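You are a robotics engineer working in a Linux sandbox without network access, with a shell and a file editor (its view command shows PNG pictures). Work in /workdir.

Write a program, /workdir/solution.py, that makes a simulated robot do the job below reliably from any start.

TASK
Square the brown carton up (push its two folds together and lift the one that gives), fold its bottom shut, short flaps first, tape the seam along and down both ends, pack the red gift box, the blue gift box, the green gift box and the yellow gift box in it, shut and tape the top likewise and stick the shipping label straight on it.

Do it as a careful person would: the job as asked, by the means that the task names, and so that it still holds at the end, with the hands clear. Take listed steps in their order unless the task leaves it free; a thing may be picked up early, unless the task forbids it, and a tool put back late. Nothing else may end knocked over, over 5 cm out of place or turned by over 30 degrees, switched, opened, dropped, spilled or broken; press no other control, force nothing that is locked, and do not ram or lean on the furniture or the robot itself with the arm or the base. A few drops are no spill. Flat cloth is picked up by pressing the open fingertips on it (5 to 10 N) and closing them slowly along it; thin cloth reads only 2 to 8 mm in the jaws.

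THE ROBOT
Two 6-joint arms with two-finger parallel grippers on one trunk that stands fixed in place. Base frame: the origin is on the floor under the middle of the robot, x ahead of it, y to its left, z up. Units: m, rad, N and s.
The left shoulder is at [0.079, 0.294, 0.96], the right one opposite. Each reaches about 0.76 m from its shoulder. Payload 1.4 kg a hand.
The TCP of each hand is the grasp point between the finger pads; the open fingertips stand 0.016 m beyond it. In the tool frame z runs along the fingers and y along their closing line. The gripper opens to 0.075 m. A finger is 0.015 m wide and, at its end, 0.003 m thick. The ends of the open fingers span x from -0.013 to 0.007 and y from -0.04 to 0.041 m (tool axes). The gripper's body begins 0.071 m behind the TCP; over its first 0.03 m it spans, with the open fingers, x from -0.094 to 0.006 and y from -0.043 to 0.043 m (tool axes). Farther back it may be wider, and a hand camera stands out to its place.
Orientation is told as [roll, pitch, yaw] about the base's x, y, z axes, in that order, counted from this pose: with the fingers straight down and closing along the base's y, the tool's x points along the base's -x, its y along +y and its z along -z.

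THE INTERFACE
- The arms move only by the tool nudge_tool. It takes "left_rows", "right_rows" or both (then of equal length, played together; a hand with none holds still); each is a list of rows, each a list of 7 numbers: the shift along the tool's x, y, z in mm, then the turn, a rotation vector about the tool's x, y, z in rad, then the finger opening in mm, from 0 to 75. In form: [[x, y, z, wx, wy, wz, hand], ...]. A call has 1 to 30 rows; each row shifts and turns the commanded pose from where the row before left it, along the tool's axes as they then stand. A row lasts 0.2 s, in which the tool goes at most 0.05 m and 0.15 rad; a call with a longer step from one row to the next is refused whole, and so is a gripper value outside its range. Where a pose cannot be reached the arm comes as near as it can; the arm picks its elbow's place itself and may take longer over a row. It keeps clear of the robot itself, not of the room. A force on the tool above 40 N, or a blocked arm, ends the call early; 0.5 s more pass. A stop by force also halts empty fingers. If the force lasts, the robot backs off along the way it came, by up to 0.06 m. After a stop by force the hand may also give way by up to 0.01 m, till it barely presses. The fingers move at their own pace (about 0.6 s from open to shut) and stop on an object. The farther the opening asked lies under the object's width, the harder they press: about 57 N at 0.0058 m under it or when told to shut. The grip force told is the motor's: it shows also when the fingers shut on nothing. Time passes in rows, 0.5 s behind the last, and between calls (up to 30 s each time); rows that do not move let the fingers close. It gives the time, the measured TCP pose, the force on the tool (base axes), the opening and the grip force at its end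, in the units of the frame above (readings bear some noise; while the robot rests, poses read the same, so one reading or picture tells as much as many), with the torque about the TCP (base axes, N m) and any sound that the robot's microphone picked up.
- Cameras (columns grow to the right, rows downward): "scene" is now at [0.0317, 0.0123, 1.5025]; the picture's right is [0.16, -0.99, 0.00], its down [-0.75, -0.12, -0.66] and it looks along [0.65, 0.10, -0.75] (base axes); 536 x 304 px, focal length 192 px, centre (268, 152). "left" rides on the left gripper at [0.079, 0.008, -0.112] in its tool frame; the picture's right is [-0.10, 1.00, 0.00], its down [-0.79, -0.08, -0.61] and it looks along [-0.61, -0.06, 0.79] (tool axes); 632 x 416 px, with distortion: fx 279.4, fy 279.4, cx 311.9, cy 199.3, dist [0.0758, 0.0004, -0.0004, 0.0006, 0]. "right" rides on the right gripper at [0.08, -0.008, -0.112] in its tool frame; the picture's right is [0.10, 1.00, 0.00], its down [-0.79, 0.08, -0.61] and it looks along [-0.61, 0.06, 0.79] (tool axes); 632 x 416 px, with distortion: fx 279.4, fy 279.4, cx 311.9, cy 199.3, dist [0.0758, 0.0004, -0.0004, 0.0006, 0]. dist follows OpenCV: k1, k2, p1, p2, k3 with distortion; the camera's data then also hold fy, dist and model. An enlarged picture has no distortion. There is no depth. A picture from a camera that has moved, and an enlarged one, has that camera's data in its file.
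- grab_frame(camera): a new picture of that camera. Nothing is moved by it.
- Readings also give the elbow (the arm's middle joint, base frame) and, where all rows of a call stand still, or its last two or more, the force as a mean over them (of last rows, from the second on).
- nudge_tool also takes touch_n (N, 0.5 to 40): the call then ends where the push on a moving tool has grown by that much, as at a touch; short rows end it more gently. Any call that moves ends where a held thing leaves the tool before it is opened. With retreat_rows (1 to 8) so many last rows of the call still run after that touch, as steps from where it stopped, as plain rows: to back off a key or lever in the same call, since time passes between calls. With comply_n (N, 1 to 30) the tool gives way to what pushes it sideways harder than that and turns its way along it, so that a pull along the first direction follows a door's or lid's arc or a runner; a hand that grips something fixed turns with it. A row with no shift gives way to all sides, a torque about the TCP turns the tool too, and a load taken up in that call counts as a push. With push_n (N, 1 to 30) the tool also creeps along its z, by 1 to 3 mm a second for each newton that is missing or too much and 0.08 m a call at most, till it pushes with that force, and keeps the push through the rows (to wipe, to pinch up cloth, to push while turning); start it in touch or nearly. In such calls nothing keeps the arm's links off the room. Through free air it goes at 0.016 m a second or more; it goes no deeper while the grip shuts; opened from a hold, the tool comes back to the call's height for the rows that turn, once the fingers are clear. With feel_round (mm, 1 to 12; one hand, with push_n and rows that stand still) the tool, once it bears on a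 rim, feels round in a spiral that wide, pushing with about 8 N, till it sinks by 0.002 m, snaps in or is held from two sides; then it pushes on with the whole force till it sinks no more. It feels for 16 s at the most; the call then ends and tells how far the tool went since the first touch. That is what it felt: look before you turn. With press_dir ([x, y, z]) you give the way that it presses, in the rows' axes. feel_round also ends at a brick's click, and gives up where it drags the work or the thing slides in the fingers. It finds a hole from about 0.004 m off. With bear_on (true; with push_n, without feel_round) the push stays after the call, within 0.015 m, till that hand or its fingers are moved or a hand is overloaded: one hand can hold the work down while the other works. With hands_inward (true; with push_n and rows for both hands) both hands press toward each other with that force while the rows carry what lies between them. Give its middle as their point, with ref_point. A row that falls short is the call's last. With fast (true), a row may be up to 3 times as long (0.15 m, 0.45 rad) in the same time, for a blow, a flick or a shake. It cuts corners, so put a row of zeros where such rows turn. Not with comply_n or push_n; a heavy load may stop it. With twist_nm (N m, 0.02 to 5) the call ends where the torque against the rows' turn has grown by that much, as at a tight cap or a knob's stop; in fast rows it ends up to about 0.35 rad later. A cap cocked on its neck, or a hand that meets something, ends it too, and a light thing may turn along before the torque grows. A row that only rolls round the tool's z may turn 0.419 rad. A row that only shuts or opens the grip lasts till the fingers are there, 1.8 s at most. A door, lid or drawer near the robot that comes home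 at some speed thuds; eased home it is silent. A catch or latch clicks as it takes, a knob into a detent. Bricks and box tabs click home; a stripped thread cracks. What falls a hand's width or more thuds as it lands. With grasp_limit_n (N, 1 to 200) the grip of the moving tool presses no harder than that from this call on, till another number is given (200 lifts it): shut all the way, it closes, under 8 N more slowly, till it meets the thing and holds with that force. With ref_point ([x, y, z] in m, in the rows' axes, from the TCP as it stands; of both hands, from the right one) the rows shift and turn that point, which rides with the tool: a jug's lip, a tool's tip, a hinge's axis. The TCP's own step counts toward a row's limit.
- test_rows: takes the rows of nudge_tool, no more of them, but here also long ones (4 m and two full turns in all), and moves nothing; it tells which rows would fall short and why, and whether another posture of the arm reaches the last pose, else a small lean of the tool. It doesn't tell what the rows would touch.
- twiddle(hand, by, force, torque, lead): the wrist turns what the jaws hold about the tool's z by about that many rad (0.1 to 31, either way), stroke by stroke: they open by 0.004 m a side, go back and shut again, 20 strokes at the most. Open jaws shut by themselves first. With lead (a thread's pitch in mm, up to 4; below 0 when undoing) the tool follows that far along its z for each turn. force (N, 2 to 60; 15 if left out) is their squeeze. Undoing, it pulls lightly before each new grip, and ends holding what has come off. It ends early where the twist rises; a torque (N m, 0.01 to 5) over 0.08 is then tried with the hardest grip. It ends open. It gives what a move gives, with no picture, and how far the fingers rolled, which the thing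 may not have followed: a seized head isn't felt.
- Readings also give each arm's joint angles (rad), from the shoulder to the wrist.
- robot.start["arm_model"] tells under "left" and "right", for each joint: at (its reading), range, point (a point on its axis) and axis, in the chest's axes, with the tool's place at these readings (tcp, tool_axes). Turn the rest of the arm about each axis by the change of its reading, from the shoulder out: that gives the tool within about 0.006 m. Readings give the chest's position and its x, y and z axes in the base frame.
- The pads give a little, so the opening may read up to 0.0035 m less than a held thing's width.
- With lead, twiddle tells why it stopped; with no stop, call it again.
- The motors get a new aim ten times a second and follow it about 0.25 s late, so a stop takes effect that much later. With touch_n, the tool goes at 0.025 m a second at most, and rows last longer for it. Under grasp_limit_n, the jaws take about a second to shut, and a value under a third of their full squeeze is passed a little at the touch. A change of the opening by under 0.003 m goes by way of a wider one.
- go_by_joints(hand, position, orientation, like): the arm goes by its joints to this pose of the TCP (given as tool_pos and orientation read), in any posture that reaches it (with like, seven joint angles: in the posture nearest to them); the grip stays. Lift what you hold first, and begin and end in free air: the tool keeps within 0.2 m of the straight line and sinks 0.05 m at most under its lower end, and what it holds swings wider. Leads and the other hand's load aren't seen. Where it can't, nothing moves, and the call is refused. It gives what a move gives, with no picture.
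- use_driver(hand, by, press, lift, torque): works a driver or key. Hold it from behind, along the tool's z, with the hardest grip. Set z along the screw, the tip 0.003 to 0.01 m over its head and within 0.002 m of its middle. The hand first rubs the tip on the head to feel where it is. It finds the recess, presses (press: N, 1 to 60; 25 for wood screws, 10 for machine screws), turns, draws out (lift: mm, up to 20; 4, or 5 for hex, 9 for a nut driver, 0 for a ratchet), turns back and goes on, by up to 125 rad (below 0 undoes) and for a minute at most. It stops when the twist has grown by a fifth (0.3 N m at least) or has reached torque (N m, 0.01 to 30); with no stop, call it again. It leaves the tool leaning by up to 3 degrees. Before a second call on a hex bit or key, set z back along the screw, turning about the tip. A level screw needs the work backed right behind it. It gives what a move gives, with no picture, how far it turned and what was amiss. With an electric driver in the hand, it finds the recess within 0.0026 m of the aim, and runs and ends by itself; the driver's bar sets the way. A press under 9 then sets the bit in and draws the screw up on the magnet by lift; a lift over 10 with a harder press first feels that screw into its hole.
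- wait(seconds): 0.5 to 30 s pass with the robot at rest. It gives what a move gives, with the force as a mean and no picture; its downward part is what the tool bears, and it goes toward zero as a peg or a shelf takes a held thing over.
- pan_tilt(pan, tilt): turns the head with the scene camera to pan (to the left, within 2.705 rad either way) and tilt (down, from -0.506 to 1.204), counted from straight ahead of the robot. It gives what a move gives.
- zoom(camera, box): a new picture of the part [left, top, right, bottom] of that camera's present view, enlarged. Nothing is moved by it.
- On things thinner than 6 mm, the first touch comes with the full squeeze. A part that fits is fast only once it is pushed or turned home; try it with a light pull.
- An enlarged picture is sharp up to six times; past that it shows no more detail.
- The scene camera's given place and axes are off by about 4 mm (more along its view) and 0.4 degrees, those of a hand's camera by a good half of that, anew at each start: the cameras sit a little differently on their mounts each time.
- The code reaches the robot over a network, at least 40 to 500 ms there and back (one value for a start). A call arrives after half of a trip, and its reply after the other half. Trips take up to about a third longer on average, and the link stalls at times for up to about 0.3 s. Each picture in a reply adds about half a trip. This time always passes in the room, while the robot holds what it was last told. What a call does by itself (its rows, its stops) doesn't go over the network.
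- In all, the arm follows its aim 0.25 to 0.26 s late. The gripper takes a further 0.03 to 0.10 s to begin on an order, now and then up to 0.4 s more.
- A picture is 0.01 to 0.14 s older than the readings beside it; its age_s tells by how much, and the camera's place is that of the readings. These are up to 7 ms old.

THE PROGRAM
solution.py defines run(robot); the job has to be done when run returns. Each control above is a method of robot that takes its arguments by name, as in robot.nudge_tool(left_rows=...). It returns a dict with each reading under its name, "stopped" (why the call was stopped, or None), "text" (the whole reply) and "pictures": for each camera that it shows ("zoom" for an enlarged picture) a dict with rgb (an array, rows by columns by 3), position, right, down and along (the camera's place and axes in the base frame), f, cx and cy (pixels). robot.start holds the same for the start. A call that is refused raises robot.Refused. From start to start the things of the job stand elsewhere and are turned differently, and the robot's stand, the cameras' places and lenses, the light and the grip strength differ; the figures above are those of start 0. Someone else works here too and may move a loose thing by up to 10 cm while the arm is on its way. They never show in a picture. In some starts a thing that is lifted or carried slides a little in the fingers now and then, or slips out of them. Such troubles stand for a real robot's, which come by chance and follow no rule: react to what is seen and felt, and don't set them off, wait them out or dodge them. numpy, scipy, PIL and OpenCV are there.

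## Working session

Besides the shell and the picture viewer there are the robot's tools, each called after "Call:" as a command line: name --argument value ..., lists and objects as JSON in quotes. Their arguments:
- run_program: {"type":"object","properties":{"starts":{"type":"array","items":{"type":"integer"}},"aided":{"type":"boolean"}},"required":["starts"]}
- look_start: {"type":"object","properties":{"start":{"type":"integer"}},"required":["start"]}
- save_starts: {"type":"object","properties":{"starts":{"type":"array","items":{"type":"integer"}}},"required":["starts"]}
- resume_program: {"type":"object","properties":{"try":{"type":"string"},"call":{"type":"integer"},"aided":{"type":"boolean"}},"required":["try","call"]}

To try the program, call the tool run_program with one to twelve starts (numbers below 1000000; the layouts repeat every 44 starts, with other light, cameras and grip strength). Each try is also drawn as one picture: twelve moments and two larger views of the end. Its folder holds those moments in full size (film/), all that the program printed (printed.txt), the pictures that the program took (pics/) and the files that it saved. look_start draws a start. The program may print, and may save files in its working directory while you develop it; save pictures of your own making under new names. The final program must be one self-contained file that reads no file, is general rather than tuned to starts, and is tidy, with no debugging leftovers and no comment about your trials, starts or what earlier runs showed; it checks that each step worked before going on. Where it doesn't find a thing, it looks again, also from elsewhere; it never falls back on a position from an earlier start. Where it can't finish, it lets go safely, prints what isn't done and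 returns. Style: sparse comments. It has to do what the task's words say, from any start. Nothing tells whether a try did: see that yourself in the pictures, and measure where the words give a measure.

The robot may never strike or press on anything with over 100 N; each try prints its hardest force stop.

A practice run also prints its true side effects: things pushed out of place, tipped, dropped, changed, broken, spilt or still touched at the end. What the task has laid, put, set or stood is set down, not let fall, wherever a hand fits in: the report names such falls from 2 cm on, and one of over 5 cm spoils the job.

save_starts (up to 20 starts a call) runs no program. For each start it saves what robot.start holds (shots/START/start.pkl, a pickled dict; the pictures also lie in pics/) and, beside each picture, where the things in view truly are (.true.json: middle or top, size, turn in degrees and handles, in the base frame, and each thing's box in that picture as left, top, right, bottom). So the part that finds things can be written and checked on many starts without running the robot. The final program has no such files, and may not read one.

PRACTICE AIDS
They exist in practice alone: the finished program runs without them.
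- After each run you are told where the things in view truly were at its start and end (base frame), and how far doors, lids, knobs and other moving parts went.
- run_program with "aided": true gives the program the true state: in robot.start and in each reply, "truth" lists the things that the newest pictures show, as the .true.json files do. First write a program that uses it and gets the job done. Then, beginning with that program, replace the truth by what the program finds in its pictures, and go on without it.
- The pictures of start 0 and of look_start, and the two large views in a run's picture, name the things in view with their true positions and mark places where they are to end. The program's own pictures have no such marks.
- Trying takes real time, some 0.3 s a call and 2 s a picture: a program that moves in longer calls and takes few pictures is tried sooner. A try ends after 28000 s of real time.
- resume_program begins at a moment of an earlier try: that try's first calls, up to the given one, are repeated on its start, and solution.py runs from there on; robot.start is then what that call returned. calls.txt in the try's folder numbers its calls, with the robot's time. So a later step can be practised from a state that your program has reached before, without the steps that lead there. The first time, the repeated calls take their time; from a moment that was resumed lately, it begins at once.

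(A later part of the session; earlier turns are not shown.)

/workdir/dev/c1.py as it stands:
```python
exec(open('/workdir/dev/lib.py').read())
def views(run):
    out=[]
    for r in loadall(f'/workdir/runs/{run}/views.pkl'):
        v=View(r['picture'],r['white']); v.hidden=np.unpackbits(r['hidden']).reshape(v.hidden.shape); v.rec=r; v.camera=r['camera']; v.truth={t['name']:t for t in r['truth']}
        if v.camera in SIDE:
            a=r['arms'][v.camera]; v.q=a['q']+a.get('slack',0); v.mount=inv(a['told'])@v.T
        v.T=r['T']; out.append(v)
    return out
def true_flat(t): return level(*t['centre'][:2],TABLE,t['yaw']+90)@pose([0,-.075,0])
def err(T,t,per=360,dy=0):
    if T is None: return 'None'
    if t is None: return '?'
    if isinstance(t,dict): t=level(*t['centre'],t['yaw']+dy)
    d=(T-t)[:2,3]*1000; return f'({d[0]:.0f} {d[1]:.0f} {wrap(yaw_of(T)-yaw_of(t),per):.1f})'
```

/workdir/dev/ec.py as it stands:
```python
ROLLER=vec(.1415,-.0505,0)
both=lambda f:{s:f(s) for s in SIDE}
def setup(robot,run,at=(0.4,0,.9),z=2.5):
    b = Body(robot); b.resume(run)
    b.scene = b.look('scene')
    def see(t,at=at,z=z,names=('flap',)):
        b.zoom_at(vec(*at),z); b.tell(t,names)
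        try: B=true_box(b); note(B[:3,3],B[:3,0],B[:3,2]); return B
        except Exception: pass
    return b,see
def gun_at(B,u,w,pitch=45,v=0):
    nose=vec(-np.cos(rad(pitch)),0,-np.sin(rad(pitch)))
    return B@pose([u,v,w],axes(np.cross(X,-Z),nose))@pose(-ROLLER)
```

```bash
cd /workdir && cat src/p5_job.py src/p6_gifts.py src/p9_job.py
```

```text
# ---------------------------------------------------------------- the bench

PARK = both(lambda s: pose([0.33, 0.36 * SIDE[s], 1.17], rot(Y, -60) @ DOWN))


class Bench(Body):
    """The robot with what it knows of the things on the table."""

    def __init__(self, robot):
        super().__init__(robot)
        self.eyes = Eyes(robot, self)
        self.flat = self.box = self.gun = self.label = self.place = None
        self.gifts, self.leaflet = {}, []
        self.upper, self.lower, self.corner = OPEN, OPEN, 90

    def carton(self):
        return [apply(self.flat, FLAT_BLOCK)] if self.box is None else list(apply(self.box, carton_parts(self.upper, self.lower)))

    def fittings(self):
        return [*apply(self.gun, GUN_BLOCKS), apply(self.label, FEEDER), *self.leaflet]

    def things(self, but=None):
        return self.fittings() + [apply(T, GIFT_BLOCK) for colour, T in self.gifts.items() if colour != but]

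    def park(self, *sides):
        away = {s: PARK[s] for s in sides or SIDE if apart(self.arms[s].goal, PARK[s])[0] > 0.03}
        if away:
            self.hop(TABLE + (0.15 if self.box is None else 0.3), **away)

    def find(self, name, finder, colour, z, size, last=None):
        """Looks where a thing was, then at each patch of its colour, then again with the head turned."""
        found = None if last is None else finder(self.eyes.zoom(last[:3, 3], size))
        for pan in (0, 0.45, -0.45):
            if found is None:
                self.park()
                self.eyes.face(pan)
                spots = [p for p in (blob.mean(0) for blob in self.eyes.scene.blobs(colour, z)) if near_robot(p)]
                found = next((T for p in spots[:6] if (T := finder(self.eyes.zoom(p, size))) is not None), None)
                if pan:
                    self.eyes.face()
        if found is None:
            raise Trouble(f"the {name} is not to be seen")
        return found

    def find_flat(self):
        self.flat = self.find("carton", flat_in, "card", TABLE, 0.23, self.flat)
        return self.flat

    def find_gun(self):
        self.gun = self.find("tape gun", gun_in, "red", GUN_HEIGHT, 0.21, self.gun)

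    def find_label(self):
        self.label = self.find("label", label_in, "paper", LABEL_HEIGHT, 0.1, self.label)

    def find_gift(self, colour):
        finder = lambda view: gift_in(view, colour, where=lambda T: room(T[None, :3, 3], apply(self.gun, GUN_BLOCKS)) > 0.01)
        self.gifts[colour] = self.find(colour + " gift box", finder, "whole " + colour, TABLE + 0.016, 0.07, self.gifts.get(colour))
        return self.gifts[colour]

    def find_box(self, hands_free=True):
        look = lambda border: carton_in(self.eyes.zoom(np.concatenate(self.carton()), border), self.box, self.upper, self.lower)
        found = look(0.03) or look(0.13)
        if found is None and hands_free:
            found = self.find("carton", lambda view: carton_in(view, self.box, self.upper, self.lower), "card", self.box[2, 3], 0.27)
        if found is not None:
            self.box, self.corner, self.seen_flaps = found
        return found is not None

    def survey(self):
        self.find_flat()
        self.flat = self.eyes.calibrate_head(self.eyes.zoom(apply(self.flat, FLAT)), self.flat)
        for arm, other in ((self.left, self.right), (self.right, self.left)):
            if not any(self.calibrate(arm, other) for _ in range(3)):
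                raise Trouble(f"the {arm.side} hand's camera does not agree with the head's")
        self.find_gun()
        self.find_label()
        for colour in COLOURS:
            self.find_gift(colour)
        self.leaflet = leaflet_in(self.eyes.scene, self.things() + self.carton())
        self.front, self.wall = table_edges_in(self.eyes.scene, np.array([T[:3, 3] for T in self.gifts.values()]))
        self.choose_place()

    def calibrate(self, arm, other):
        flat, views = self.flat, []
        for T in viewpoints(arm, flat[:3, 3], arm_balls(other.side, other.at, 75)):
            self.swing(**{arm.side: T}, rest=2)
            views.append(self.eyes.look(arm.side))
        self.park(arm.side)
        return apart(flat, self.find_flat())[0] < 0.004 and self.eyes.calibrate_arm(arm, views, flat)

    def choose_place(self):
        area = np.concatenate([grid((-0.122, 0.122), (-0.185, 0.185), 0.03), grid((-0.03, 0.06), (-0.27, -0.185), 0.03)])

        def cost(T):
            free = min(room(apply(T, area), self.fittings()) - 0.025, room(apply(T, area), self.leaflet) - 0.05)
            return 1.5 * abs(T[0, 3] - 0.42) + abs(T[1, 3] + 0.07) + 10 * max(0, -free)

        self.place = min((level(x, y, TABLE, 0) for x in np.arange(0.37, 0.44, 0.01) for y in np.arange(-0.09, 0.1, 0.01)), key=cost)


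# ---------------------------------------------------------------- gift boxes

def hold_of(pitch, along=0.0, roll=0.0, flip=0):
    return pose(R=rot(Z, flip)) @ tip([along, 0, -0.002], rot(X, roll) @ rot(Y, pitch) @ DOWN)


# Pitch and place of the hold, and the berth along and across the carton, that leave room for the hand and its camera.
BERTHS = {"red": ((-20, -0.012), 0.055, 0.036), "blue": ((-20, -0.012), 0.055, -0.034),
          "green": ((10, 0.02), -0.04, 0.036), "yellow": ((10, 0.02), -0.04, -0.034)}
FINGER_ROOM = grid((-0.045, 0.045), (-0.06, 0.06), count=6)
CARRY = TABLE + 0.085


class Packer(Bench):
    def fits_hand(self, hand, colour, jaw=75):
        if self.left.margin(hand, shifted(hand, 0.05 * Z)) < 0.05:
            return False
        spheres = arm_balls("left", hand, jaw)
        return (min(spheres[:, 2] - spheres[:, 3]) > TABLE + 0.002 and max(spheres[:, 1] + spheres[:, 3]) < self.wall
                and room(spheres, self.things(colour) + self.carton()[1:]) > 0.002)

    def packing_hold(self, colour, T):
        holds = ((*BERTHS[colour][0], roll, flip) for roll in (0, -6, 6) for flip in (0, 180))
        return next((hold for hold in holds if self.fits_hand(T @ hold_of(*hold), colour)), None)

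    def ready(self, colour, T):
        return apply(T, GIFT_BLOCK)[:, 1].min() > self.place[1, 3] + 0.28 and self.packing_hold(colour, T) is not None

    def free_spots(self, colour):
        """Places at the left of the table where a gift box may wait, the outermost first."""
        xs = np.arange(max(0.28, self.front + 0.06), 0.55, 0.015)
        ys = np.arange(min(0.52, self.wall - 0.075), self.place[1, 3] + 0.31, -0.015)
        others = self.things(colour) + self.carton()
        fingers = np.concatenate([apply(T, FINGER_ROOM) for c, T in self.gifts.items() if c != colour])
        spots = sorted(itertools.product(xs, ys, (0, -30, -60, -90)), key=lambda s: -abs(s[0] - xs.mean()) - 0.7 * s[1] - s[2] / 2000)
        for x, y, yaw in spots:
            T = level(x, y, TABLE + GIFT[2] / 2, yaw)
            if (room(apply(T, FINGER_ROOM), others) > 0.008 and room(fingers, [apply(T, GIFT_BLOCK)]) > 0.004
                    and all(self.ready(colour, slid(T, d)) for d in ((0.008, 0.008, 0), (0, -0.008, 0)))):
                yield T

    def shifting_hold(self, colour, T, spot):
        holds = sorted(itertools.product(range(-40, 31, 10), (0, -0.018), (0, -8, 8), (0, 180)), key=lambda h: abs(h[0] + 8) - 1500 * h[1] + 4 * abs(h[2]))
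        return next((hold for hold in holds if self.fits_hand(T @ hold_of(*hold), colour) and self.fits_hand(spot @ hold_of(*hold[:2]), colour)), None)

    def travel_height(self):
        return TABLE + 0.12 if self.box is None else np.max(self.carton(), (0, 1))[2] + 0.06

    def pick(self, colour, choose):
        """Takes a gift box up with the hold that choose gives for it. Gives that hold, or None."""
        T, arm = self.gifts[colour], self.left
        if (hold := choose(T)) is None:
            return None
        self.hop(self.travel_height(), left=arm.eased(shifted(T @ hold_of(*hold), 0.07 * Z), 0.03), jaw=75, rest=2, grasp_limit_n=200)
        seen = gift_in(self.eyes.look("left"), colour, where=lambda other: apart(other, T)[0] < 0.06)
        seen = self.find_gift(colour) if seen is None else seen
        seen = self.gifts[colour] = level(*seen[:3, 3], yaw_of(T) + wrap(yaw_of(seen) - yaw_of(T), 180))
        hand = seen @ hold_of(*hold)
        if apart(seen, T)[0] > 0.018 or apart(seen, T)[1] > 8 or apart(arm.goal, hand)[0] > 0.1:
            return None
        self.move(left=shifted(hand, 0.03 * Z), speed=0.08, exact=True)
        self.settle("left")
        self.move(left=hand, speed=0.04, exact=True)
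        if not 48 < self.grip("left", 0, grasp_limit_n=35) < 62:
            self.grip("left", 75, grasp_limit_n=200)
        self.move(left=arm.eased(raised(hand, CARRY), 0.03), speed=0.08)
        return hold if self.holds_gift() else None

    def holds_gift(self):
        return 48 < self.left.width < 62

    def put(self, hand, jaw):
        self.move(left=hand, speed=0.04)
        self.move(left=shifted(hand, -0.002 * Z), speed=0.02, push={"left": -2 * Z}, rest=2)
        self.grip("left", jaw, grasp_limit_n=200)
        self.move(left=shifted(hand, 0.04 * Z), speed=0.06)

    def shift(self, colour):
        """Sets a gift box on a free spot. Tells whether there was a way to try."""
        for spot in itertools.islice(self.free_spots(colour), 0, 12, 4):
            if self.shifting_hold(colour, self.gifts[colour], spot):
                hold = self.pick(colour, lambda T: self.shifting_hold(colour, T, spot))
                if hold:
                    hand = spot @ hold_of(*hold[:2])
                    self.hop(CARRY if self.box is None else self.travel_height(), left=raised(hand, CARRY), speed=0.12)
                    if self.holds_gift():
                        self.put(hand, 75)
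                        self.gifts[colour] = spot
                self.park()
                self.find_gift(colour)
                return True
        return False

    def pull(self, colour):
        """Draws a gift box nearer with the fingers hooked over its far edge. Tells whether there was a way to try."""
        T, others = self.gifts[colour], self.things(colour) + self.carton()
        heading = deg(np.arctan2(T[1, 3] - 0.3, T[0, 3] - 0.06))
        twist = wrap(heading - yaw_of(T), 180)
        edge = max(apply(T, GIFT / 2 * [(1, 0, 1), (-1, 0, 1), (0, 1, 1), (0, -1, 1)]), key=lambda p: unit((p - T[:3, 3])[:2]) @ [cos(heading), sin(heading)])
        hooks = (pose(edge, rot(Z, heading) @ rot(Y, -lean)) @ tip([0.005 if spin else 0.01, 0, -0.016], rot(Z, spin) @ DOWN)
                 for lean in range(30, 71, 5) for spin in (0, -90, 90))
        hook = next((H for H in hooks if self.fits_hand(H, colour, 0) and self.left.margin(shifted(H, 0.012 * H[:3, 2])) > 0.03), None)
        for length, aside in itertools.product((0.14, 0.1, 0.07, 0.04), np.sign(twist) * vec(15, 0, 35, -20) if hook is not None else ()):
            way = [-s * length * vec(cos(heading + aside), sin(heading + aside), 0) for s in np.linspace(0.25, 1, 4)]
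            if self.left.margin(shifted(hook, way[-1])) > 0.03 and all(
                    room(apply(T, FINGER_ROOM * [0.9, 0.5, 1]) + d, others) > 0.008 and self.fits_hand(shifted(hook, d), colour, 0) for d in way):
                self.hop(self.travel_height(), left=shifted(hook, 0.03 * Z), jaw=0, exact=True)
                self.move(left=hook, speed=0.03, exact=True)
                self.move(left=[shifted(hook, d) for d in way], speed=0.04)
                self.gifts[colour] = shifted(T, way[-1])
                self.park()
                self.find_gift(colour)
                return True
        return False

    def clear_gifts(self):
        for _ in range(16):
            waiting = sorted((c for c in COLOURS if not self.ready(c, self.gifts[c])), key=lambda c: -self.gifts[c][1, 3])
            spare = sorted(set(COLOURS) - set(waiting), key=lambda c: self.gifts[c][1, 3])
            if not waiting or not (any(map(self.shift, waiting)) or any(map(self.pull, waiting)) or any(map(self.shift, spare))):
                return


class Job(Folder):
    def steps(self):
        return [("survey", self.survey), ("clear", self.clear_gifts), ("square", self.square), ("roll", self.turn_bottom_up),
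                ("short", lambda: self.crease_short_flaps(148)), ("wedge", self.turn_for_taping), ("long", self.fold_long_flaps)]
```

```bash
cd /workdir && cat src/p7_fold.py; cat dev/sim.py; cat dev/sub.py
```

```text
# ---------------------------------------------------------------- folding

LYING, BOTTOM_UP, ON_END, UPRIGHT = TABLE + vec(0.0785, 0.121, 0.1135, 0.0475)
TAPING_YAW = 25


class Folder(Packer):
    def bring_flat(self):
        for _ in range(9):
            self.park()
            flat = self.find_flat()
            if apart(flat, self.place)[0] < 0.012 and apart(flat, self.place)[1] < 4:
                return
            shift, twist = (self.place - flat)[:2, 3], np.clip(-yaw_of(flat), -45, 45)

            def hand(side, s, up=0.0):
                frame = level(*(flat[:2, 3] + s * shift), TABLE + 0.011 + up, twist * (s ** 1.5 - 0.5))
                spot = apply(frame, 0.095 * SIDE[side] * Y)
                return self.arms[side].eased(resting(spot, rot(X, -20 * SIDE[side]) @ rot(Y, np.interp(spot[0], (0.33, 0.55), (0, -35))) @ DOWN))

            self.hop(TABLE + 0.15, **both(lambda side: hand(side, 0, 0.025)), jaw=0)
            self.move(**both(lambda side: hand(side, 0)), speed=0.04, push=both(lambda side: -2 * Z))
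            self.rub(3, **both(lambda side: [hand(side, s) for s in np.linspace(0, 1, 3 + int(norm(shift) / 0.03 + abs(twist) / 15))[1:]]), speed=0.04)
            self.move(**both(lambda side: hand(side, 1, 0.03)), speed=0.06)
            self.flat = slid(flat, (*shift, twist))
        raise Trouble("the flat carton does not slide to the work place")

    def raise_fold(self, force):
        """The left hand stands against one fold; the right pushes the other toward it and lifts it."""
        F, R = self.flat, self.flat[:3, :3]
        stop = lambda y, z: F @ tip([0, y, z], rot(X, -35) @ DOWN)
        lifter = lambda y, z: F @ tip([0, y, z], rot(X, 30) @ DOWN)
        felt = lambda: [apply(inv(F), arm.end) for arm in (self.left, self.right)]

        def lift(angles, speed):
            pushes = np.interp(angles, (7, 20, 40, 60, 80), (force, 0.74 * force, 9, 4, 0))
            self.move(left=self.left.goal, right=[lifter(fold + 0.148 * (1 - cos(a)), 0.001 + 0.135 * sin(a)) for a in angles], speed=speed,
                      push={"left": [R @ vec(0, -0.7 * f * cos(a), -12) for f, a in zip(pushes, angles)],
                            "right": [R @ rot(X, -a) @ vec(0, f, 1.5) for f, a in zip(pushes, angles)]})
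            return norm(self.right.miss) < 0.035

        self.hop(TABLE + 0.15, left=stop(0.203, 0.025), right=lifter(-0.207, 0.025), jaw={"left": 0, "right": 11}, exact=True)
        self.move(left=stop(0.203, 0), right=lifter(-0.207, 0.002), speed=0.03, push=both(lambda side: -2 * Z), rest=1)
        (_, _, left_z), (_, _, right_z) = felt()
        self.move(left=[stop(0.2, left_z + 0.003), stop(0.186, left_z + 0.002)], right=[lifter(y, right_z) for y in (-0.203, -0.194)],
                  speed=0.02, push={"left": [0 * Y, R @ -Y], "right": [0 * Y, R @ Y]}, rest=1)
        self.move(left=stop(felt()[0][1], left_z), push={"left": R @ vec(0, -2, -12)})
        self.move(left=self.left.goal, right=[lifter(-0.194, right_z)] * 5, rest=2,
                  push={"left": R @ vec(0, -4, -12), "right": [R @ vec(0, f, -1) for f in range(3, 8)]})
        fold = felt()[1][1]
        self.move(left=self.left.goal, right=[lifter(fold, right_z)] * 6,
                  push={"left": [R @ vec(0, -0.7 * f, -12) for f in np.linspace(9, force, 6)], "right": [R @ vec(0, f, -1) for f in np.linspace(9, force, 6)]})
        return norm(self.right.miss) < 0.025 and lift((7, 12, 20), 0.025) and lift((30, 40, 50, 60), 0.04) and lift((70, 80, 90), 0.05)

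    def overbend(self):
        """Leans the walls over the other way, so that they spring back to square."""
        F, pivot = self.flat, vec(0, -0.037, 0.003)
        wall = lambda a, off=0.003: F @ tip(pivot + rot(X, -a) @ vec(0, -0.135, -off), rot(X, 30) @ DOWN)
        top = lambda a, up=0.0: F @ tip(pivot + vec(0, 0.06, 0.004 + up) + rot(X, -a) @ vec(0, -0.147, 0), rot(X, -35) @ DOWN)
        self.move(left=[F @ tip([0, y, z], rot(X, -35) @ DOWN) for y, z in ((0.2, 0.025), (0.215, 0.06), (0.28, 0.11), (0.28, 0.19))])
        self.move(left=top(118, 0.045), right=[wall(a) for a in (100, 110, 116)])
        self.move(left=[top(118), top(125)], speed=0.04)
        self.move(right=F @ tip([0, -0.14, 0.14], rot(X, 30) @ DOWN))
        self.move(left=[top(135), top(142)], speed=0.04, rest=20)
        self.move(left=[top(a) for a in (135, 125, 115, 105)] + [top(105, 0.04)], speed=0.06)

    def square(self):
        for force in (21, 24, 26, 19, 26):
            self.bring_flat()
            if self.raise_fold(force):
                self.overbend()
                self.box = self.flat @ pose([0, 0.07, LYING - TABLE], axes(-X, Y))
                self.park()
                self.find_box()
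                return
            self.move(**both(lambda side: shifted(self.arms[side].goal, vec(0, 0.01 * SIDE[side], 0.05))), speed=0.06)
        raise Trouble("the carton does not open")

    def roll(self, axis, yaw):
        """Holds the carton by two walls, tips it forward by a quarter turn and sets it down with this axis at the given yaw."""
        B = self.box
        across = B[:3, axis] * np.sign(B[1, axis])
        start = level(*B[:3, 3], deg(np.arctan2(across[1], across[0])) - 90)
        corners = apply(inv(start), np.concatenate(self.carton()))
        end = level(*self.stand(), 0, yaw - 90)

        def frame(angle, up):
            T = blend(start, end, angle / 90) @ pose(R=rot(Y, angle))
            return shifted(T, (TABLE + up - apply(T, corners)[:, 2].min()) * Z)

        def hand(side, style, angle, up=0.0, out=0.003):
            (lean, swing), s = style, SIDE[side]
            d = rot(Y, -swing - max(0, angle - sweep)) @ -Z
            return frame(angle, up) @ tip(s * (HALF[axis] + BOARD + out) * Y, axes(sin(lean) * d - cos(lean) * s * Y, d))

        def hands(angles, **where):
            return both(lambda s: [hand(s, styles[s][1], a, **where) for a in angles])

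        def carry(angles, up, force, **options):
            self.move(**hands(angles, up=up), push=both(lambda s: [-force * SIDE[s] * frame(a, 0)[:3, 1] for a in angles]), **options)

        def ease(side, style):
            poses = [hand(side, style, a) for a in (30, 60, sweep)] + [hand(side, style, a, out=o) for a in (0, 90) for o in (0, 0.03)]
            return min(0.2, self.arms[side].margin(*poses)) - (style[0] - 35) / 400, style

        # Where the wrists cannot turn all the way, the carton turns the rest between the fingertips as it is set down.
        for sweep in (90, 84, 78, 72, 66):
            styles = both(lambda s: max(ease(s, style) for style in itertools.product((35, 42, 50, 58), range(30, 76, 5))))
            if min(styles.values())[0] > 0.05:
                break
        clear = lambda angle, up: both(lambda s: [self.arms[s].eased(T, 0.06) for u in up for T in hands([angle], up=u, out=0.04)[s]])
        self.swing(**clear(0, (0.09, 0) if self.left.goal[2, 3] > 1 else (0,)), jaw=55)
        self.move(**hands([0]), speed=0.04)
        carry([0], 0, 12, rest=2)
        carry(np.linspace(0, sweep, 10), 0.018, 12, speed=0.08, spin=22)
        carry([sweep], 0, 8, speed=0.03)
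        carry([90], -0.004, 4, speed=0.03, rest=2)
        self.move(**hands([90]), rest=1)
        self.move(**clear(90, (0,)), speed=0.05)
        self.box = frame(90, 0) @ inv(start) @ B
        self.box[:3, :3] = end[:3, :3] @ np.round(end[:3, :3].T @ self.box[:3, :3])
        self.find_box()

    def stand(self):
        return np.minimum(self.place[:2, 3] + [0, 0.05], [1, 0.04])

    def turn_bottom_up(self):
        self.roll(0, 90)

    def crease_short_flaps(self, most):
        B = slid(self.box, (0, 0, -90))

        def hands(angles, off=0.006):
            return both(lambda s: [self.arms[s].eased(B @ tip(
                vec(0, SIDE[s] * 0.1118, HINGE[0]) + rot(X, SIDE[s] * a) @ vec(0, SIDE[s] * off, 0.055),
                axes(rot(X, -SIDE[s] * np.interp(a, (0, 60, 135), (50, 40, 20))) @ -Z, SIDE[s] * Y)), 0.03) for a in angles])

        self.swing(**hands([0], 0.06), jaw=0)
        self.move(**hands([0], 0.02), speed=0.08)
        self.move(**hands([0, 15, 30, 45]), speed=0.04)
        self.move(**hands(np.linspace(60, most, 7)), speed=0.05, rest=40)
        self.move(**hands([125, 100, 75, 55]), speed=0.08)
        self.upper = vec(80, 0, 80, 0)

    def wedge(self, z):
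        return self.left.eased(self.box @ tip([0, 0.048, z], rot(X, -12) @ axes(-Z, Y)), 0.03)

    def turn_for_taping(self):
        """Wedges the left fingers between the short flaps, which holds both down, and turns the carton by them."""
        self.move(**both(lambda s: self.arms[s].eased(shifted(self.arms[s].goal, vec(0, 0.08 * SIDE[s], 0.06)))))
        self.park("right")
        self.find_box()
        self.swing(left=self.wedge(0.14), jaw=45)
        self.move(left=self.wedge(0.052), speed=0.06, exact=True)
        self.grip("left", 66)
        self.move(left=self.wedge(0.028), speed=0.02, exact=True)
        hold, goal = inv(self.box) @ self.left.goal, level(*self.stand(), self.box[2, 3], TAPING_YAW)
        self.move(left=[blend(self.box, goal, s) @ hold for s in np.linspace(0, 1, 8)[1:]], speed=0.06, spin=20, exact=True)
        self.box, self.upper = goal, vec(90, 0, 90, 0)
        self.find_box(hands_free=False)

    def on_flap(self, side, inward, up, tilt=45, along=0.0):
        s = SIDE[side]
        return self.arms[side].eased(self.box @ tip([along, s * (0.0767 - inward), HINGE[1] + up], rot(X, -s * tilt) @ rot(Y, 14 * s - 18) @ DOWN))

    def on_edge(self, side, angle, up=0.0):
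        return self.on_flap(side, FLAP * sin(angle) + 0.014, FLAP * cos(angle) + up, 60, -0.03 * (side == "left"))

    def fold_long_flap(self, side, angles, rest=0):
        """Leads a long flap over by pressing on its edge, which also keeps the carton from sliding."""
        def push(angle):
            down = min(9.0, 4 / max(sin(angle), 0.01))
            return self.box[:3, :3] @ vec(0, -SIDE[side] * (4 - down * sin(angle)) / cos(angle), -down)

        if angles[0] == 0:
            self.move(**{side: self.on_edge(side, 0, 0.018)})
            self.move(**{side: self.on_edge(side, 0)}, speed=0.03, push={side: -9 * Z})
        self.move(**{side: [self.on_edge(side, a) for a in angles[1:]]}, speed=0.03, push={side: [push(a) for a in angles[1:]]}, rest=rest)

    def straddle(self, up):
        return self.left.eased(self.box @ resting([-0.07, 0, HINGE[1] + 0.002 + up], rot(Z, -45) @ rot(Y, -50) @ DOWN))

    def fold_long_flaps(self):
        self.swing(right=self.on_flap("right", -0.04, 0.1, 60), jaw=0)
        self.fold_long_flap("right", (0, 10, 20, 30, 40, 48))
        self.grip("left", 50)
        self.move(left=[shifted(self.left.goal, 0.05 * Z), self.wedge(0.145)])
        self.swing(left=[self.on_flap("left", -0.04, 0.115), self.on_flap("left", -0.04, 0.1, 60, -0.03)], jaw=0)
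        self.fold_long_flap("right", (48, 60, 70, 80, 88), rest=20)
        self.move(right=[self.on_edge("right", 65), self.on_edge("right", 45, 0.015), self.on_flap("right", 0.04, 0.06, along=0.03)], speed=0.08)
        self.move(right=[self.on_flap("right", *at, along=0.03) for at in ((0.037, 0.03), (0.043, 0.005))], speed=0.04, push={"right": [-2 * Z, -7 * Z]})
        self.upper = vec(90, 0, 90, 90)
        self.find_box(hands_free=False)
        self.fold_long_flap("left", (0, 10, 20, 30, 40, 50, 60, 70, 80, 86), rest=20)
        self.move(left=[self.on_edge("left", 65), self.on_edge("left", 45, 0.015)], speed=0.08)
        self.swing(left=self.straddle(0.07), jaw=75)
        self.move(left=self.straddle(0), speed=0.04, push={"left": -10 * Z}, rest=2)
        self.swing(right=[self.on_flap("right", 0, 0.06), self.on_flap("right", -0.1, 0.06)])
        self.upper = SHUT
        self.park("right")
        self.find_box(hands_free=False)
# kinematic dry run with belief = truth: reach, clearances
exec(open('/workdir/dev/c1.py').read())
import inspect,time,traceback
def caller():
    f=inspect.currentframe().f_back
    while f.f_code.co_name in ('send','move','swing','settle','grip','nudge_tool','hop','rub','carry','<lambda>'): f=f.f_back
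    return f'{f.f_code.co_name}:{f.f_lineno}'
note=lambda *a:None
class R:
    def __init__(s,n):
        s.start=pickle.load(open(f'/workdir/shots/{n}/start.pkl','rb')); s.s=dict(s.start,stopped=None,text=''); s.t=0; s.bad={}; s.n=0
class J(Job):
    def send(s,rows,**o):
        r=s.robot; r.t+=.2*len(next(iter(rows.values())))+.8; r.n+=1; c=caller()
        def bad(k,v):
            if v<r.bad.get((c,k),9): r.bad[c,k]=v
        for i in range(0,max(len(a.trace) for a in s.arms.values()),2):
            T={h:(a.trace[min(i,len(a.trace)-1)] if a.trace else a.goal) for h,a in s.arms.items()}
            S={h:arm_balls(h,T[h],s.arms[h].width) for h in SIDE}
            if (g:=gap(S['left'],S['right']))<.012: bad('arms',g)
            for h in rows:
                if (m:=s.arms[h].margin(T[h]))<.02: bad(h[0]+'margin',m)
                if (m:=getattr(s,'wall',.5)-max(S[h][:,1]+S[h][:,3]))<0: bad('wall',m)
                if (m:=min(S[h][:,2]-S[h][:,3])-TABLE)<-.004: bad('table',m)
                if s.label is not None:
                    for nm,b in list(zip(('gun','gun','gun','feeder','leaflet'),s.fittings()))+[(k,apply(G,GIFT_BLOCK)) for k,G in s.gifts.items() if k!=s.busy]:
                        if (m:=room(S[h],[b]))<.003 and nm!=s.busy: bad(h[0]+nm,m)
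                    if s.box is not None and c.split(':')[0] in ('park','pick','pack_one','take_gun','put_gun_back','take_label') and (m:=room(S[h],s.carton()))<.004: bad(h[0]+'box',m)
        for a in s.arms.values():
            a.trace=[]; a.told=a.command=a.goal; a.q=a.joints(a.goal); a.width=max(a.jaw,(55 if a.side=='left' and s.busy in COLOURS else 22 if s.busy=='gun' and a.side=='right' else 0))
        return True
    busy=None
    def pick(s,c,f): s.busy=c; s.robot.log+=c[0]; return Job.pick(s,c,f)
    def pull(s,c):
        s.busy=c; ok=Job.pull(s,c); s.robot.log+=c[0].upper()*ok; return ok
    def bring_flat(s): s.busy=None; Job.bring_flat(s)
    def find(s,name,finder,colour,z,size,last=None): return last
    def find_box(s,hands_free=True): s.seen_flaps=s.upper; return True
    def survey(s):
        t=s.t; s.park(); s.flat=true_flat(t['brown carton']) if 'brown carton' in t else level(.51,-.09,TABLE,0)
        l=t.get('shipping label',dict(centre=[.696,-.305,.815],yaw=-81)); s.label=level(*l['centre'],l['yaw']+90)
        g=t.get('red tape gun',dict(centre=[.48,-.48,.769],yaw=10)); s.gun=s.home=level(*g['centre'],g['yaw'])
        s.gifts={c:level(*t[c+' gift box']['centre'],t[c+' gift box']['yaw']+90) for c in COLOURS}
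        d=max(max(T[0,3] for T in s.gifts.values())+.05,s.flat[0,3]+.14,s.label[0,3]-.03)
        s.leaflet=[apply(pose([d,.1,TABLE],rot(Y,25)),block((0,-.26,0),(.05,.26,.3)))]
        s.front=d-.44; s.wall=float(np.clip(max(max(T[1,3] for T in s.gifts.values())+.12,s.gun[1,3]+.95),.49,.64)); s.eyes.look=lambda *a:None; s.choose_place()
gift_in=lambda *a,**k:None
_row=Arm.row
def row(s,T,p,relax=False): s.trace=s.trace+[T]; return _row(s,T,p,relax)
Arm.row=row; Arm.trace=[]
if os.path.exists('/workdir/dev/sim2.py'): exec(open('/workdir/dev/sim2.py').read())
skip=os.environ.get('SKIP','').split()
for n in map(int,sys.argv[1:]):
    r=R(n); r.log=''; j=J(r); j.t=truth0(n); t0=time.time(); e=''
    for name,step in j.steps():
        if name=='clear' and name in skip: j.gifts={c:level(x,y,.756,a) for c,(x,y,a) in zip(COLOURS,((.5,.43,0),(.5,.31,0),(.385,.43,0),(.385,.31,0)))}; continue
        try: step()
        except Trouble as x: e=f'{name}: {x} {[f"{f.name}:{f.lineno}" for f in traceback.extract_tb(x.__traceback__)[1:-1]]}'; break
        if name=='clear': r.log+=' '+str([c for c in COLOURS if not j.ready(c,j.gifts[c])])
    print(n,j.place[:2,3],r.log,f'{r.t:.0f}s {r.n}c cpu{time.time()-t0:.0f}',e,' '.join(f'{c}/{k}{v*1000:.0f}' for (c,k),v in r.bad.items()),flush=True)
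def sub(f,a,b,n=1):
    import glob
    f=glob.glob(f'/workdir/src/{f}*.py')[0] if '/' not in f else f
    s=open(f).read(); assert a in s,('missing',a); assert n==0 or s.count(a)==n,('count',s.count(a),a); open(f,'w').write(s.replace(a,b))
def between(f,a,b,new):
    import glob
    f=glob.glob(f'/workdir/src/{f}*.py')[0] if '/' not in f else f
    s=open(f).read(); i=s.index(a); j=s.index(b,i+1) if b else len(s); open(f,'w').write(s[:i]+new+s[j:])
```

```bash
cd /workdir && cat dev/e16.py; grep -n "def gun_at" -A22 dev/ec.py; cat dev/lib.py dev/c1.py dev/mont.py; ls runs/035_start1 runs/035_start1/pics | head -70; tail -5 runs/035_start1/calls.txt; tail -32 runs/035_start1/notes.txt
```

```text
def run(robot):
    b,see=setup(robot,'027_start2')
    B=pose([.41,-.02,.861],rot(Z,25)); RB=B[:3,:3]
    def flap(s,d,h,tilt=45,x=0):
        k=SIDE[s]
        return eased(s,B@tip(vec(x,k*(.0767-d)-.005*(k<0),.0455+h),rot(X,-k*tilt)@rot(Y,-18+k*14)@DOWN))
    edge=lambda s,a,up=0,x=0:flap(s,.0755*np.sin(rad(a))+.016,.0755*np.cos(rad(a))+up,60,x)
    def force(s,a,F=3.5):
        V=min(9,F/max(np.sin(rad(a)),.01)); return RB@vec(0,-SIDE[s]*(F-V*np.sin(rad(a)))/np.cos(rad(a)),-V)
    s='right'; A=(70,80,88)
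    b.move(right=[edge(s,a) for a in A],left=[flap('left',-.04,.095,60,-.03)],push={s:[force(s,a,5) for a in A]},speed=.04,rest=20); b.tell('r',['bottom'])
    b.move(right=[edge(s,65),edge(s,45,.015),flap(s,.04,.06,x=.03)],speed=.08)
    b.move(right=[flap(s,.04,.03,x=.03),flap(s,.047,0,x=.03)],push={s:[-2*Z,-7*Z]},speed=.04); b.tell('r',['bottom'])
    s='left'
    b.move(left=edge(s,0,.018,-.03),speed=.1)
    b.move(left=edge(s,0,0,-.03),push={s:-9*Z},speed=.03)
    A=(10,20,30,40,50,60,70,80,86)
    b.move(left=[edge(s,a,0,-.03) for a in A],push={s:[force(s,a,4) for a in A]},speed=.03,rest=20); b.tell('left',['bottom'])
    H=lambda h,B=B:eased('left',B@tip([-.07,0,.0455+h],rot(Z,-45)@rot(Y,-50)@DOWN))
    b.move(left=[edge(s,65,0,-.03),edge(s,45,.015,-.03)],speed=.08)
    b.swing(left=H(.07),jaw=75); b.tell('off',['bottom'])
    b.move(left=H(0),push={s:-10*Z},speed=.04); b.tell('hold',['bottom'])
    Gun=pose([.384,-.381-.012,.769],rot(Z,10)); G=tip([-.04,-.017,-.02],rot(Y,-40)@DOWN)
    b.swing(right=[flap('right',0,.06),flap('right',-.1,.06),shifted(Gun@G,vec(0,0,.11))],jaw=60)
    b.move(right=Gun@G,speed=.06,exact=True)
    b.move(right=Gun@G,jaw=0,rest=4)
    b.right.weight,b.right.weight_at=3,apply(inv(G),vec(10,0,0)/1000)
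    b.move(right=shifted(Gun@G,.1*Z),speed=.06,exact=True)
    see0=see
    def see(t,pic=True):
        if pic: see0(t,(.4,0,.9),3.5,['gun','front bottom','back bottom','tape']); b.look('left')
        M=b.right.at@inv(G)
        note('##',t,'roller',(apply(inv(B)@M,ROLLER)*1000).round(),'F',(RB.T@b.right.force).round(1))
    B=pose([.414,-.028,.9085],rot(Z,206)); RB=B[:3,:3]
    b.right.weight=3.8; b.right.push_at=apply(inv(G),ROLLER)
    P=lambda u,w,p=45:gun_at(B,u,w,p)@G
    go=lambda L,F,**k:b.move(right=[P(*l) for l in L],push=dict(right=[RB@vec(f[0],0,f[1]) for f in F]),speed=.02,**k)
    b.swing(right=[shifted(b.right.goal,vec(.05,.05,.2)),P(-.15,.06)])
    b.move(right=P(-.15,-.045),speed=.06,exact=True)
    go([(-.1256,-.045)],[(4,0)],rest=5); see('on',0)
    go([(-.1256,-.025)],[(3,2)]); see('up',0)
    go([(-.1256,-.005)],[(3,2)]); see('up',0)
    go([(-.122,.009),(-.11,.012)],[(3,0),(2,-4)]); see('corner',0)
    go([(-.09,.012)],[(2,-5)]); see('top',0)
    go([(-.06,.012)],[(2,-5)]); see('top',0)
    S=lambda h:eased('left',B@tip([0,-.06,h],rot(Z,180)@rot(X,-40)@axes(-Z,Y)))
    b.move(left=H(.03),speed=.05); b.tell('free',['bottom'])
    b.swing(left=[shifted(H(.04),vec(-.03,.12,0)),shifted(S(.05),.04*Y)]); see('free')
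    b.move(left=[S(.02),S(0)],push=dict(left=[0*Z,-10*Z]),speed=.04)
    go([(0,.012)],[(2,-5)]); see('mid',0)
    go([(.11,.012,40)],[(2,-5)]); see('end')
    go([(.122,.009,38),(.1256,-.005,36)],[(-1,-4),(-3,-3)]); see('corner',0)
    go([(.1256,-.055,35)],[(-3,-3)]); see('down')
    for u,w,p in ((.128,-.065,45),(.132,-.07,58),(.138,-.08,70),(.14,-.09,80)):
        try: go([(u,w,p)],[(-3,-4)],spin=.3); see(p,p>60)
        except Trouble as e: note(e)
    go([(.19,-.04,45)],[(0,0)],spin=.3); see('away')
11:def gun_at(B,u,w,pitch=45,v=0):
12-    nose=vec(-np.cos(rad(pitch)),0,-np.sin(rad(pitch)))
13-    return B@pose([u,v,w],axes(np.cross(X,-Z),nose))@pose(-ROLLER)
import glob,pickle,json,os,sys
if os.path.exists('/workdir/m.png'): os.remove('/workdir/m.png')
for _f in sorted(glob.glob('/workdir/src/p*.py')): exec(compile(open(_f).read(),_f,'exec'))
np.set_printoptions(precision=4, suppress=True, linewidth=170)
def stack(ims,cols):
    h=max(i.shape[0] for i in ims); w=max(i.shape[1] for i in ims); rows=(len(ims)+cols-1)//cols
    M=np.zeros((rows*h,cols*w,3),np.uint8)
    for k,i in enumerate(ims): M[k//cols*h:k//cols*h+i.shape[0],k%cols*w:k%cols*w+i.shape[1]]=i
    return M
def loadall(f):
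    out=[]
    with open(f,'rb') as h:
        while True:
            try: out.append(pickle.load(h))
            except EOFError: return out
def truth0(n):
    T={}
    for f in glob.glob(f'/workdir/shots/{n}/pics/*.true.json'):
        for t in json.load(open(f))['things']: T[t['name']]=t
    return T
def draw(v,parts=None,k=1,text=None,hid=True):
    im=np.clip(v.rgb[...,::-1],0,255).astype(np.uint8).copy()
    if hid: im[(v.hidden>0)&(cv2.erode(v.hidden,None)==0)]=(255,0,255)
    im=cv2.resize(im,None,fx=k,fy=k,interpolation=cv2.INTER_CUBIC if k>1 else cv2.INTER_AREA)
    if parts is not None:
        for p in v.outline(parts)[2]: cv2.circle(im,tuple(np.round(p*k-.5).astype(int).tolist()),1,(0,255,0),-1)
    if text: cv2.putText(im,text,(3,12),0,.42,(0,0,0),3); cv2.putText(im,text,(3,12),0,.42,(0,255,255),1)
    return im
def show(ims,cols): cv2.imwrite('/workdir/m.png',stack(ims,cols))
exec(open('/workdir/dev/lib.py').read())
def views(run):
    out=[]
    for r in loadall(f'/workdir/runs/{run}/views.pkl'):
        v=View(r['picture'],r['white']); v.hidden=np.unpackbits(r['hidden']).reshape(v.hidden.shape); v.rec=r; v.camera=r['camera']; v.truth={t['name']:t for t in r['truth']}
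        if v.camera in SIDE:
            a=r['arms'][v.camera]; v.q=a['q']+a.get('slack',0); v.mount=inv(a['told'])@v.T
        v.T=r['T']; out.append(v)
    return out
def true_flat(t): return level(*t['centre'][:2],TABLE,t['yaw']+90)@pose([0,-.075,0])
def err(T,t,per=360,dy=0):
    if T is None: return 'None'
    if t is None: return '?'
    if isinstance(t,dict): t=level(*t['centre'],t['yaw']+dy)
    d=(T-t)[:2,3]*1000; return f'({d[0]:.0f} {d[1]:.0f} {wrap(yaw_of(T)-yaw_of(t),per):.1f})'
#!/usr/bin/env python3
import sys, cv2, numpy as np, os
# usage: mont.py cols scale files...
cols=int(sys.argv[1]); sc=float(sys.argv[2]); fs=sys.argv[3:]
ims=[]
for f in fs:
    crop=None
    if '@' in f: f,c=f.split('@'); crop=[int(v) for v in c.split(',')]
    im=cv2.imread(f)
    if crop: im=im[crop[1]:crop[3],crop[0]:crop[2]]
    im=cv2.resize(im,None,fx=sc,fy=sc,interpolation=cv2.INTER_CUBIC if sc>1 else cv2.INTER_AREA)
    lab=os.path.basename(f)[:-4]
    if len(set(os.path.dirname(g) for g in fs))>1: lab=f.split('/')[-3]+' '+lab
    cv2.putText(im,lab,(3,12),cv2.FONT_HERSHEY_SIMPLEX,0.42,(0,0,0),3);cv2.putText(im,lab,(3,12),cv2.FONT_HERSHEY_SIMPLEX,0.42,(0,255,255),1)
    ims.append(im)
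h=max(i.shape[0] for i in ims); w=max(i.shape[1] for i in ims)
rows=(len(ims)+cols-1)//cols
M=np.zeros((rows*h,cols*w,3),np.uint8)
for k,i in enumerate(ims): M[k//cols*h:k//cols*h+i.shape[0],k%cols*w:k%cols*w+i.shape[1]]=i
cv2.imwrite(os.environ.get('O','/workdir/m.png'),M); print(M.shape)
runs/035_start1:
calls.txt
film
film.png
moves.pkl
notes.txt
pics
printed.txt
solution.py
state_226.40_0.333.pkl
state_356.20_0.335.pkl
state_379.00_0.428.pkl
state_399.40_0.427.pkl
state_422.10_0.397.pkl
state_478.90_0.355.pkl
state_96.60_0.324.pkl
views.pkl

runs/035_start1/pics:
000_left.json
000_left.png
000_right.json
000_right.png
000_scene.json
000_scene.png
003_scene.json
003_scene.png
004_zoom.json
004_zoom.png
005_zoom.json
005_zoom.png
008_left.json
008_left.png
010_left.json
010_left.png
013_left.json
013_left.png
015_left.json
015_left.png
018_left.json
018_left.png
020_left.json
020_left.png
023_left.json
023_left.png
025_left.json
025_left.png
028_left.json
028_left.png
030_zoom.json
030_zoom.png
034_right.json
034_right.png
036_right.json
036_right.png
039_right.json
039_right.png
041_right.json
041_right.png
044_right.json
044_right.png
046_right.json
046_right.png
049_right.json
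049_right.png
051_right.json
051_right.png
054_right.json
054_right.png
056_zoom.json
228 473.9 s nudge_tool
229 477.5 s nudge_tool
230 477.6 s zoom
231 478.9 s wait
232 478.9 s grab_frame
== 5 wedge @199 399s
 #200 401s turn_for_taping:1121 l(422 125 993) e(1 -2 -7) F(-0 -0 -1) w0 r(424 -177 998) e(3 -3 -1) F(-3 1 -3) w0 B(428 -28 861) y88 t180 w90 b[80 80 0 0]
 #201 405s park:785 r(344 -362 1168) e(-2 -2 3) F(0 0 2) w0 B(428 -28 861) y88 t180 w90 b[80 80 0 0]
   box True (426 -24 861) 88 c90 (79 1 79 0) | B(428 -28 861) y88 t180 w90 b[80 80 0 0]
 #203 409s turn_for_taping:1124 l(380 -24 1000) e(1 -2 -1) F(2 -1 0) w45 B(428 -28 861) y88 t180 w90 b[80 80 0 0]
 #204 412s turn_for_taping:1125 l(380 -25 913) e(2 -2 -0) F(1 -1 2) w45 B(428 -28 861) y88 t180 w90 b[80 80 0 0]
 #205 414s turn_for_taping:1126 l(380 -24 912) e(2 -2 -1) F(2 -2 2) w66 B(427 -28 861) y88 t180 w90 b[80 80 0 0]
 #206 416s turn_for_taping:1127 l(378 -22 883) e(0 0 -4) F(3 -3 2) w65 B(426 -27 861) y88 t180 w90 b[102 102 -0 0]
 #207 421s turn_for_taping:1129 l(394 26 879) e(-5 2 -8) F(-2 2 -2) w65 B(419 -17 861) y28 t180 w91 b[104 104 -1 0]
   box True (417 -14 861) 28 c92 (90 0 91 1) | B(419 -17 861) y28 t180 w91 b[104 104 -1 0]
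== 6 long @209 422s
 #210 425s fold_long_flaps:1155 r(472 -120 999) e(0 -3 -7) F(-4 1 -2) w0 B(418 -17 861) y28 t180 w91 b[104 103 -1 0]
 #211 426s fold_long_flap:1147 r(445 -72 996) e(-2 -3 -4) F(4 -1 0) w0 B(416 -16 861) y26 t180 w90 b[104 103 -1 1]
 #212 428s fold_long_flap:1148 r(446 -72 984) e(-1 -2 2) F(-0 -2 13) w0 B(416 -16 861) y26 t180 w90 b[103 103 -1 4]
 #213 432s fold_long_flap:1149 r(431 -33 972) e(15 -20 25) F(-3 -14 16) w0 B(416 -9 861) y25 t180 w92 b[103 102 -1 30]
 #214 433s fold_long_flaps:1157 l(383 44 879) e(-16 21 -8) F(-2 6 0) w50 B(418 -8 861) y25 t180 w92 b[95 95 -6 38]
 #215 435s fold_long_flaps:1158 l(398 33 997) e(4 4 -9) F(0 0 -1) w50 B(419 -9 861) y25 t180 w92 b[89 86 -1 55]
 #216 440s fold_long_flaps:1159 l(334 74 1000) e(-2 -1 -6) F(2 -1 0) w0 B(420 -10 861) y26 t180 w92 b[89 86 -1 57]
 #217 446s fold_long_flap:1149 r(417 -6 909) e(6 -3 0) F(0 0 7) w0 B(418 -15 861) y25 t180 w92 b[90 90 -1 90]
 #218 449s fold_long_flaps:1161 r(459 -36 963) e(-2 -4 -4) F(-4 -1 -1) w0 B(418 -16 861) y25 t180 w91 b[88 86 -1 51]
 #219 451s fold_long_flaps:1162 r(460 -34 912) e(0 -5 6) F(-2 -3 14) w0 B(416 -13 861) y25 t180 w92 b[90 90 -1 90]
   box True (414 -10 861) 25 c92 (90 -2 88 90) | B(416 -13 861) y25 t180 w92 b[90 90 -1 90]
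 #221 452s fold_long_flap:1147 l(360 35 993) e(-1 1 -7) F(-2 2 -1) w0 B(416 -12 861) y25 t180 w92 b[90 90 -1 90]
 #222 454s fold_long_flap:1148 l(366 34 981) e(6 -1 -1) F(-0 1 13) w0 B(416 -12 861) y25 t180 w92 b[90 90 3 90]
 #224 464s fold_long_flap:1149 l(396 -33 911) e(3 0 -0) F(-0 2 7) w0 B(416 -12 861) y25 t180 w92 b[90 90 86 90]
 #225 466s fold_long_flaps:1166 l(381 -16 968) e(-3 -2 -7) F(0 -1 -3) w0 B(416 -11 861) y25 t180 w92 b[90 90 49 90]
 #226 469s fold_long_flaps:1167 l(351 -43 974) e(0 -4 -3) F(-1 3 -1) w75 B(415 -9 861) y25 t180 w92 b[90 90 42 90] t[0 - - -4]
 #227 472s fold_long_flaps:1168 l(360 -44 916) e(9 -5 9) F(0 -0 14) w75 B(415 -9 861) y25 t180 w92 b[90 90 90 90] t[- -0 - -3]
 #228 474s fold_long_flaps:1169 r(490 -175 966) e(1 -5 -0) F(-4 2 0) w0 B(416 -13 861) y25 t180 w92 b[90 90 90 90] t[- -0 2 -0]
 #229 478s park:785 r(344 -361 1168) e(-2 -1 4) F(1 0 1) w0 B(416 -13 861) y25 t180 w92 b[90 90 90 90] t[- -0 2 -0]
   box True (415 -10 861) 25 c92 (90 90 90 89) | B(416 -13 861) y25 t180 w92 b[90 90 90 90] t[- -0 2 -0]
== end @231 479s
```

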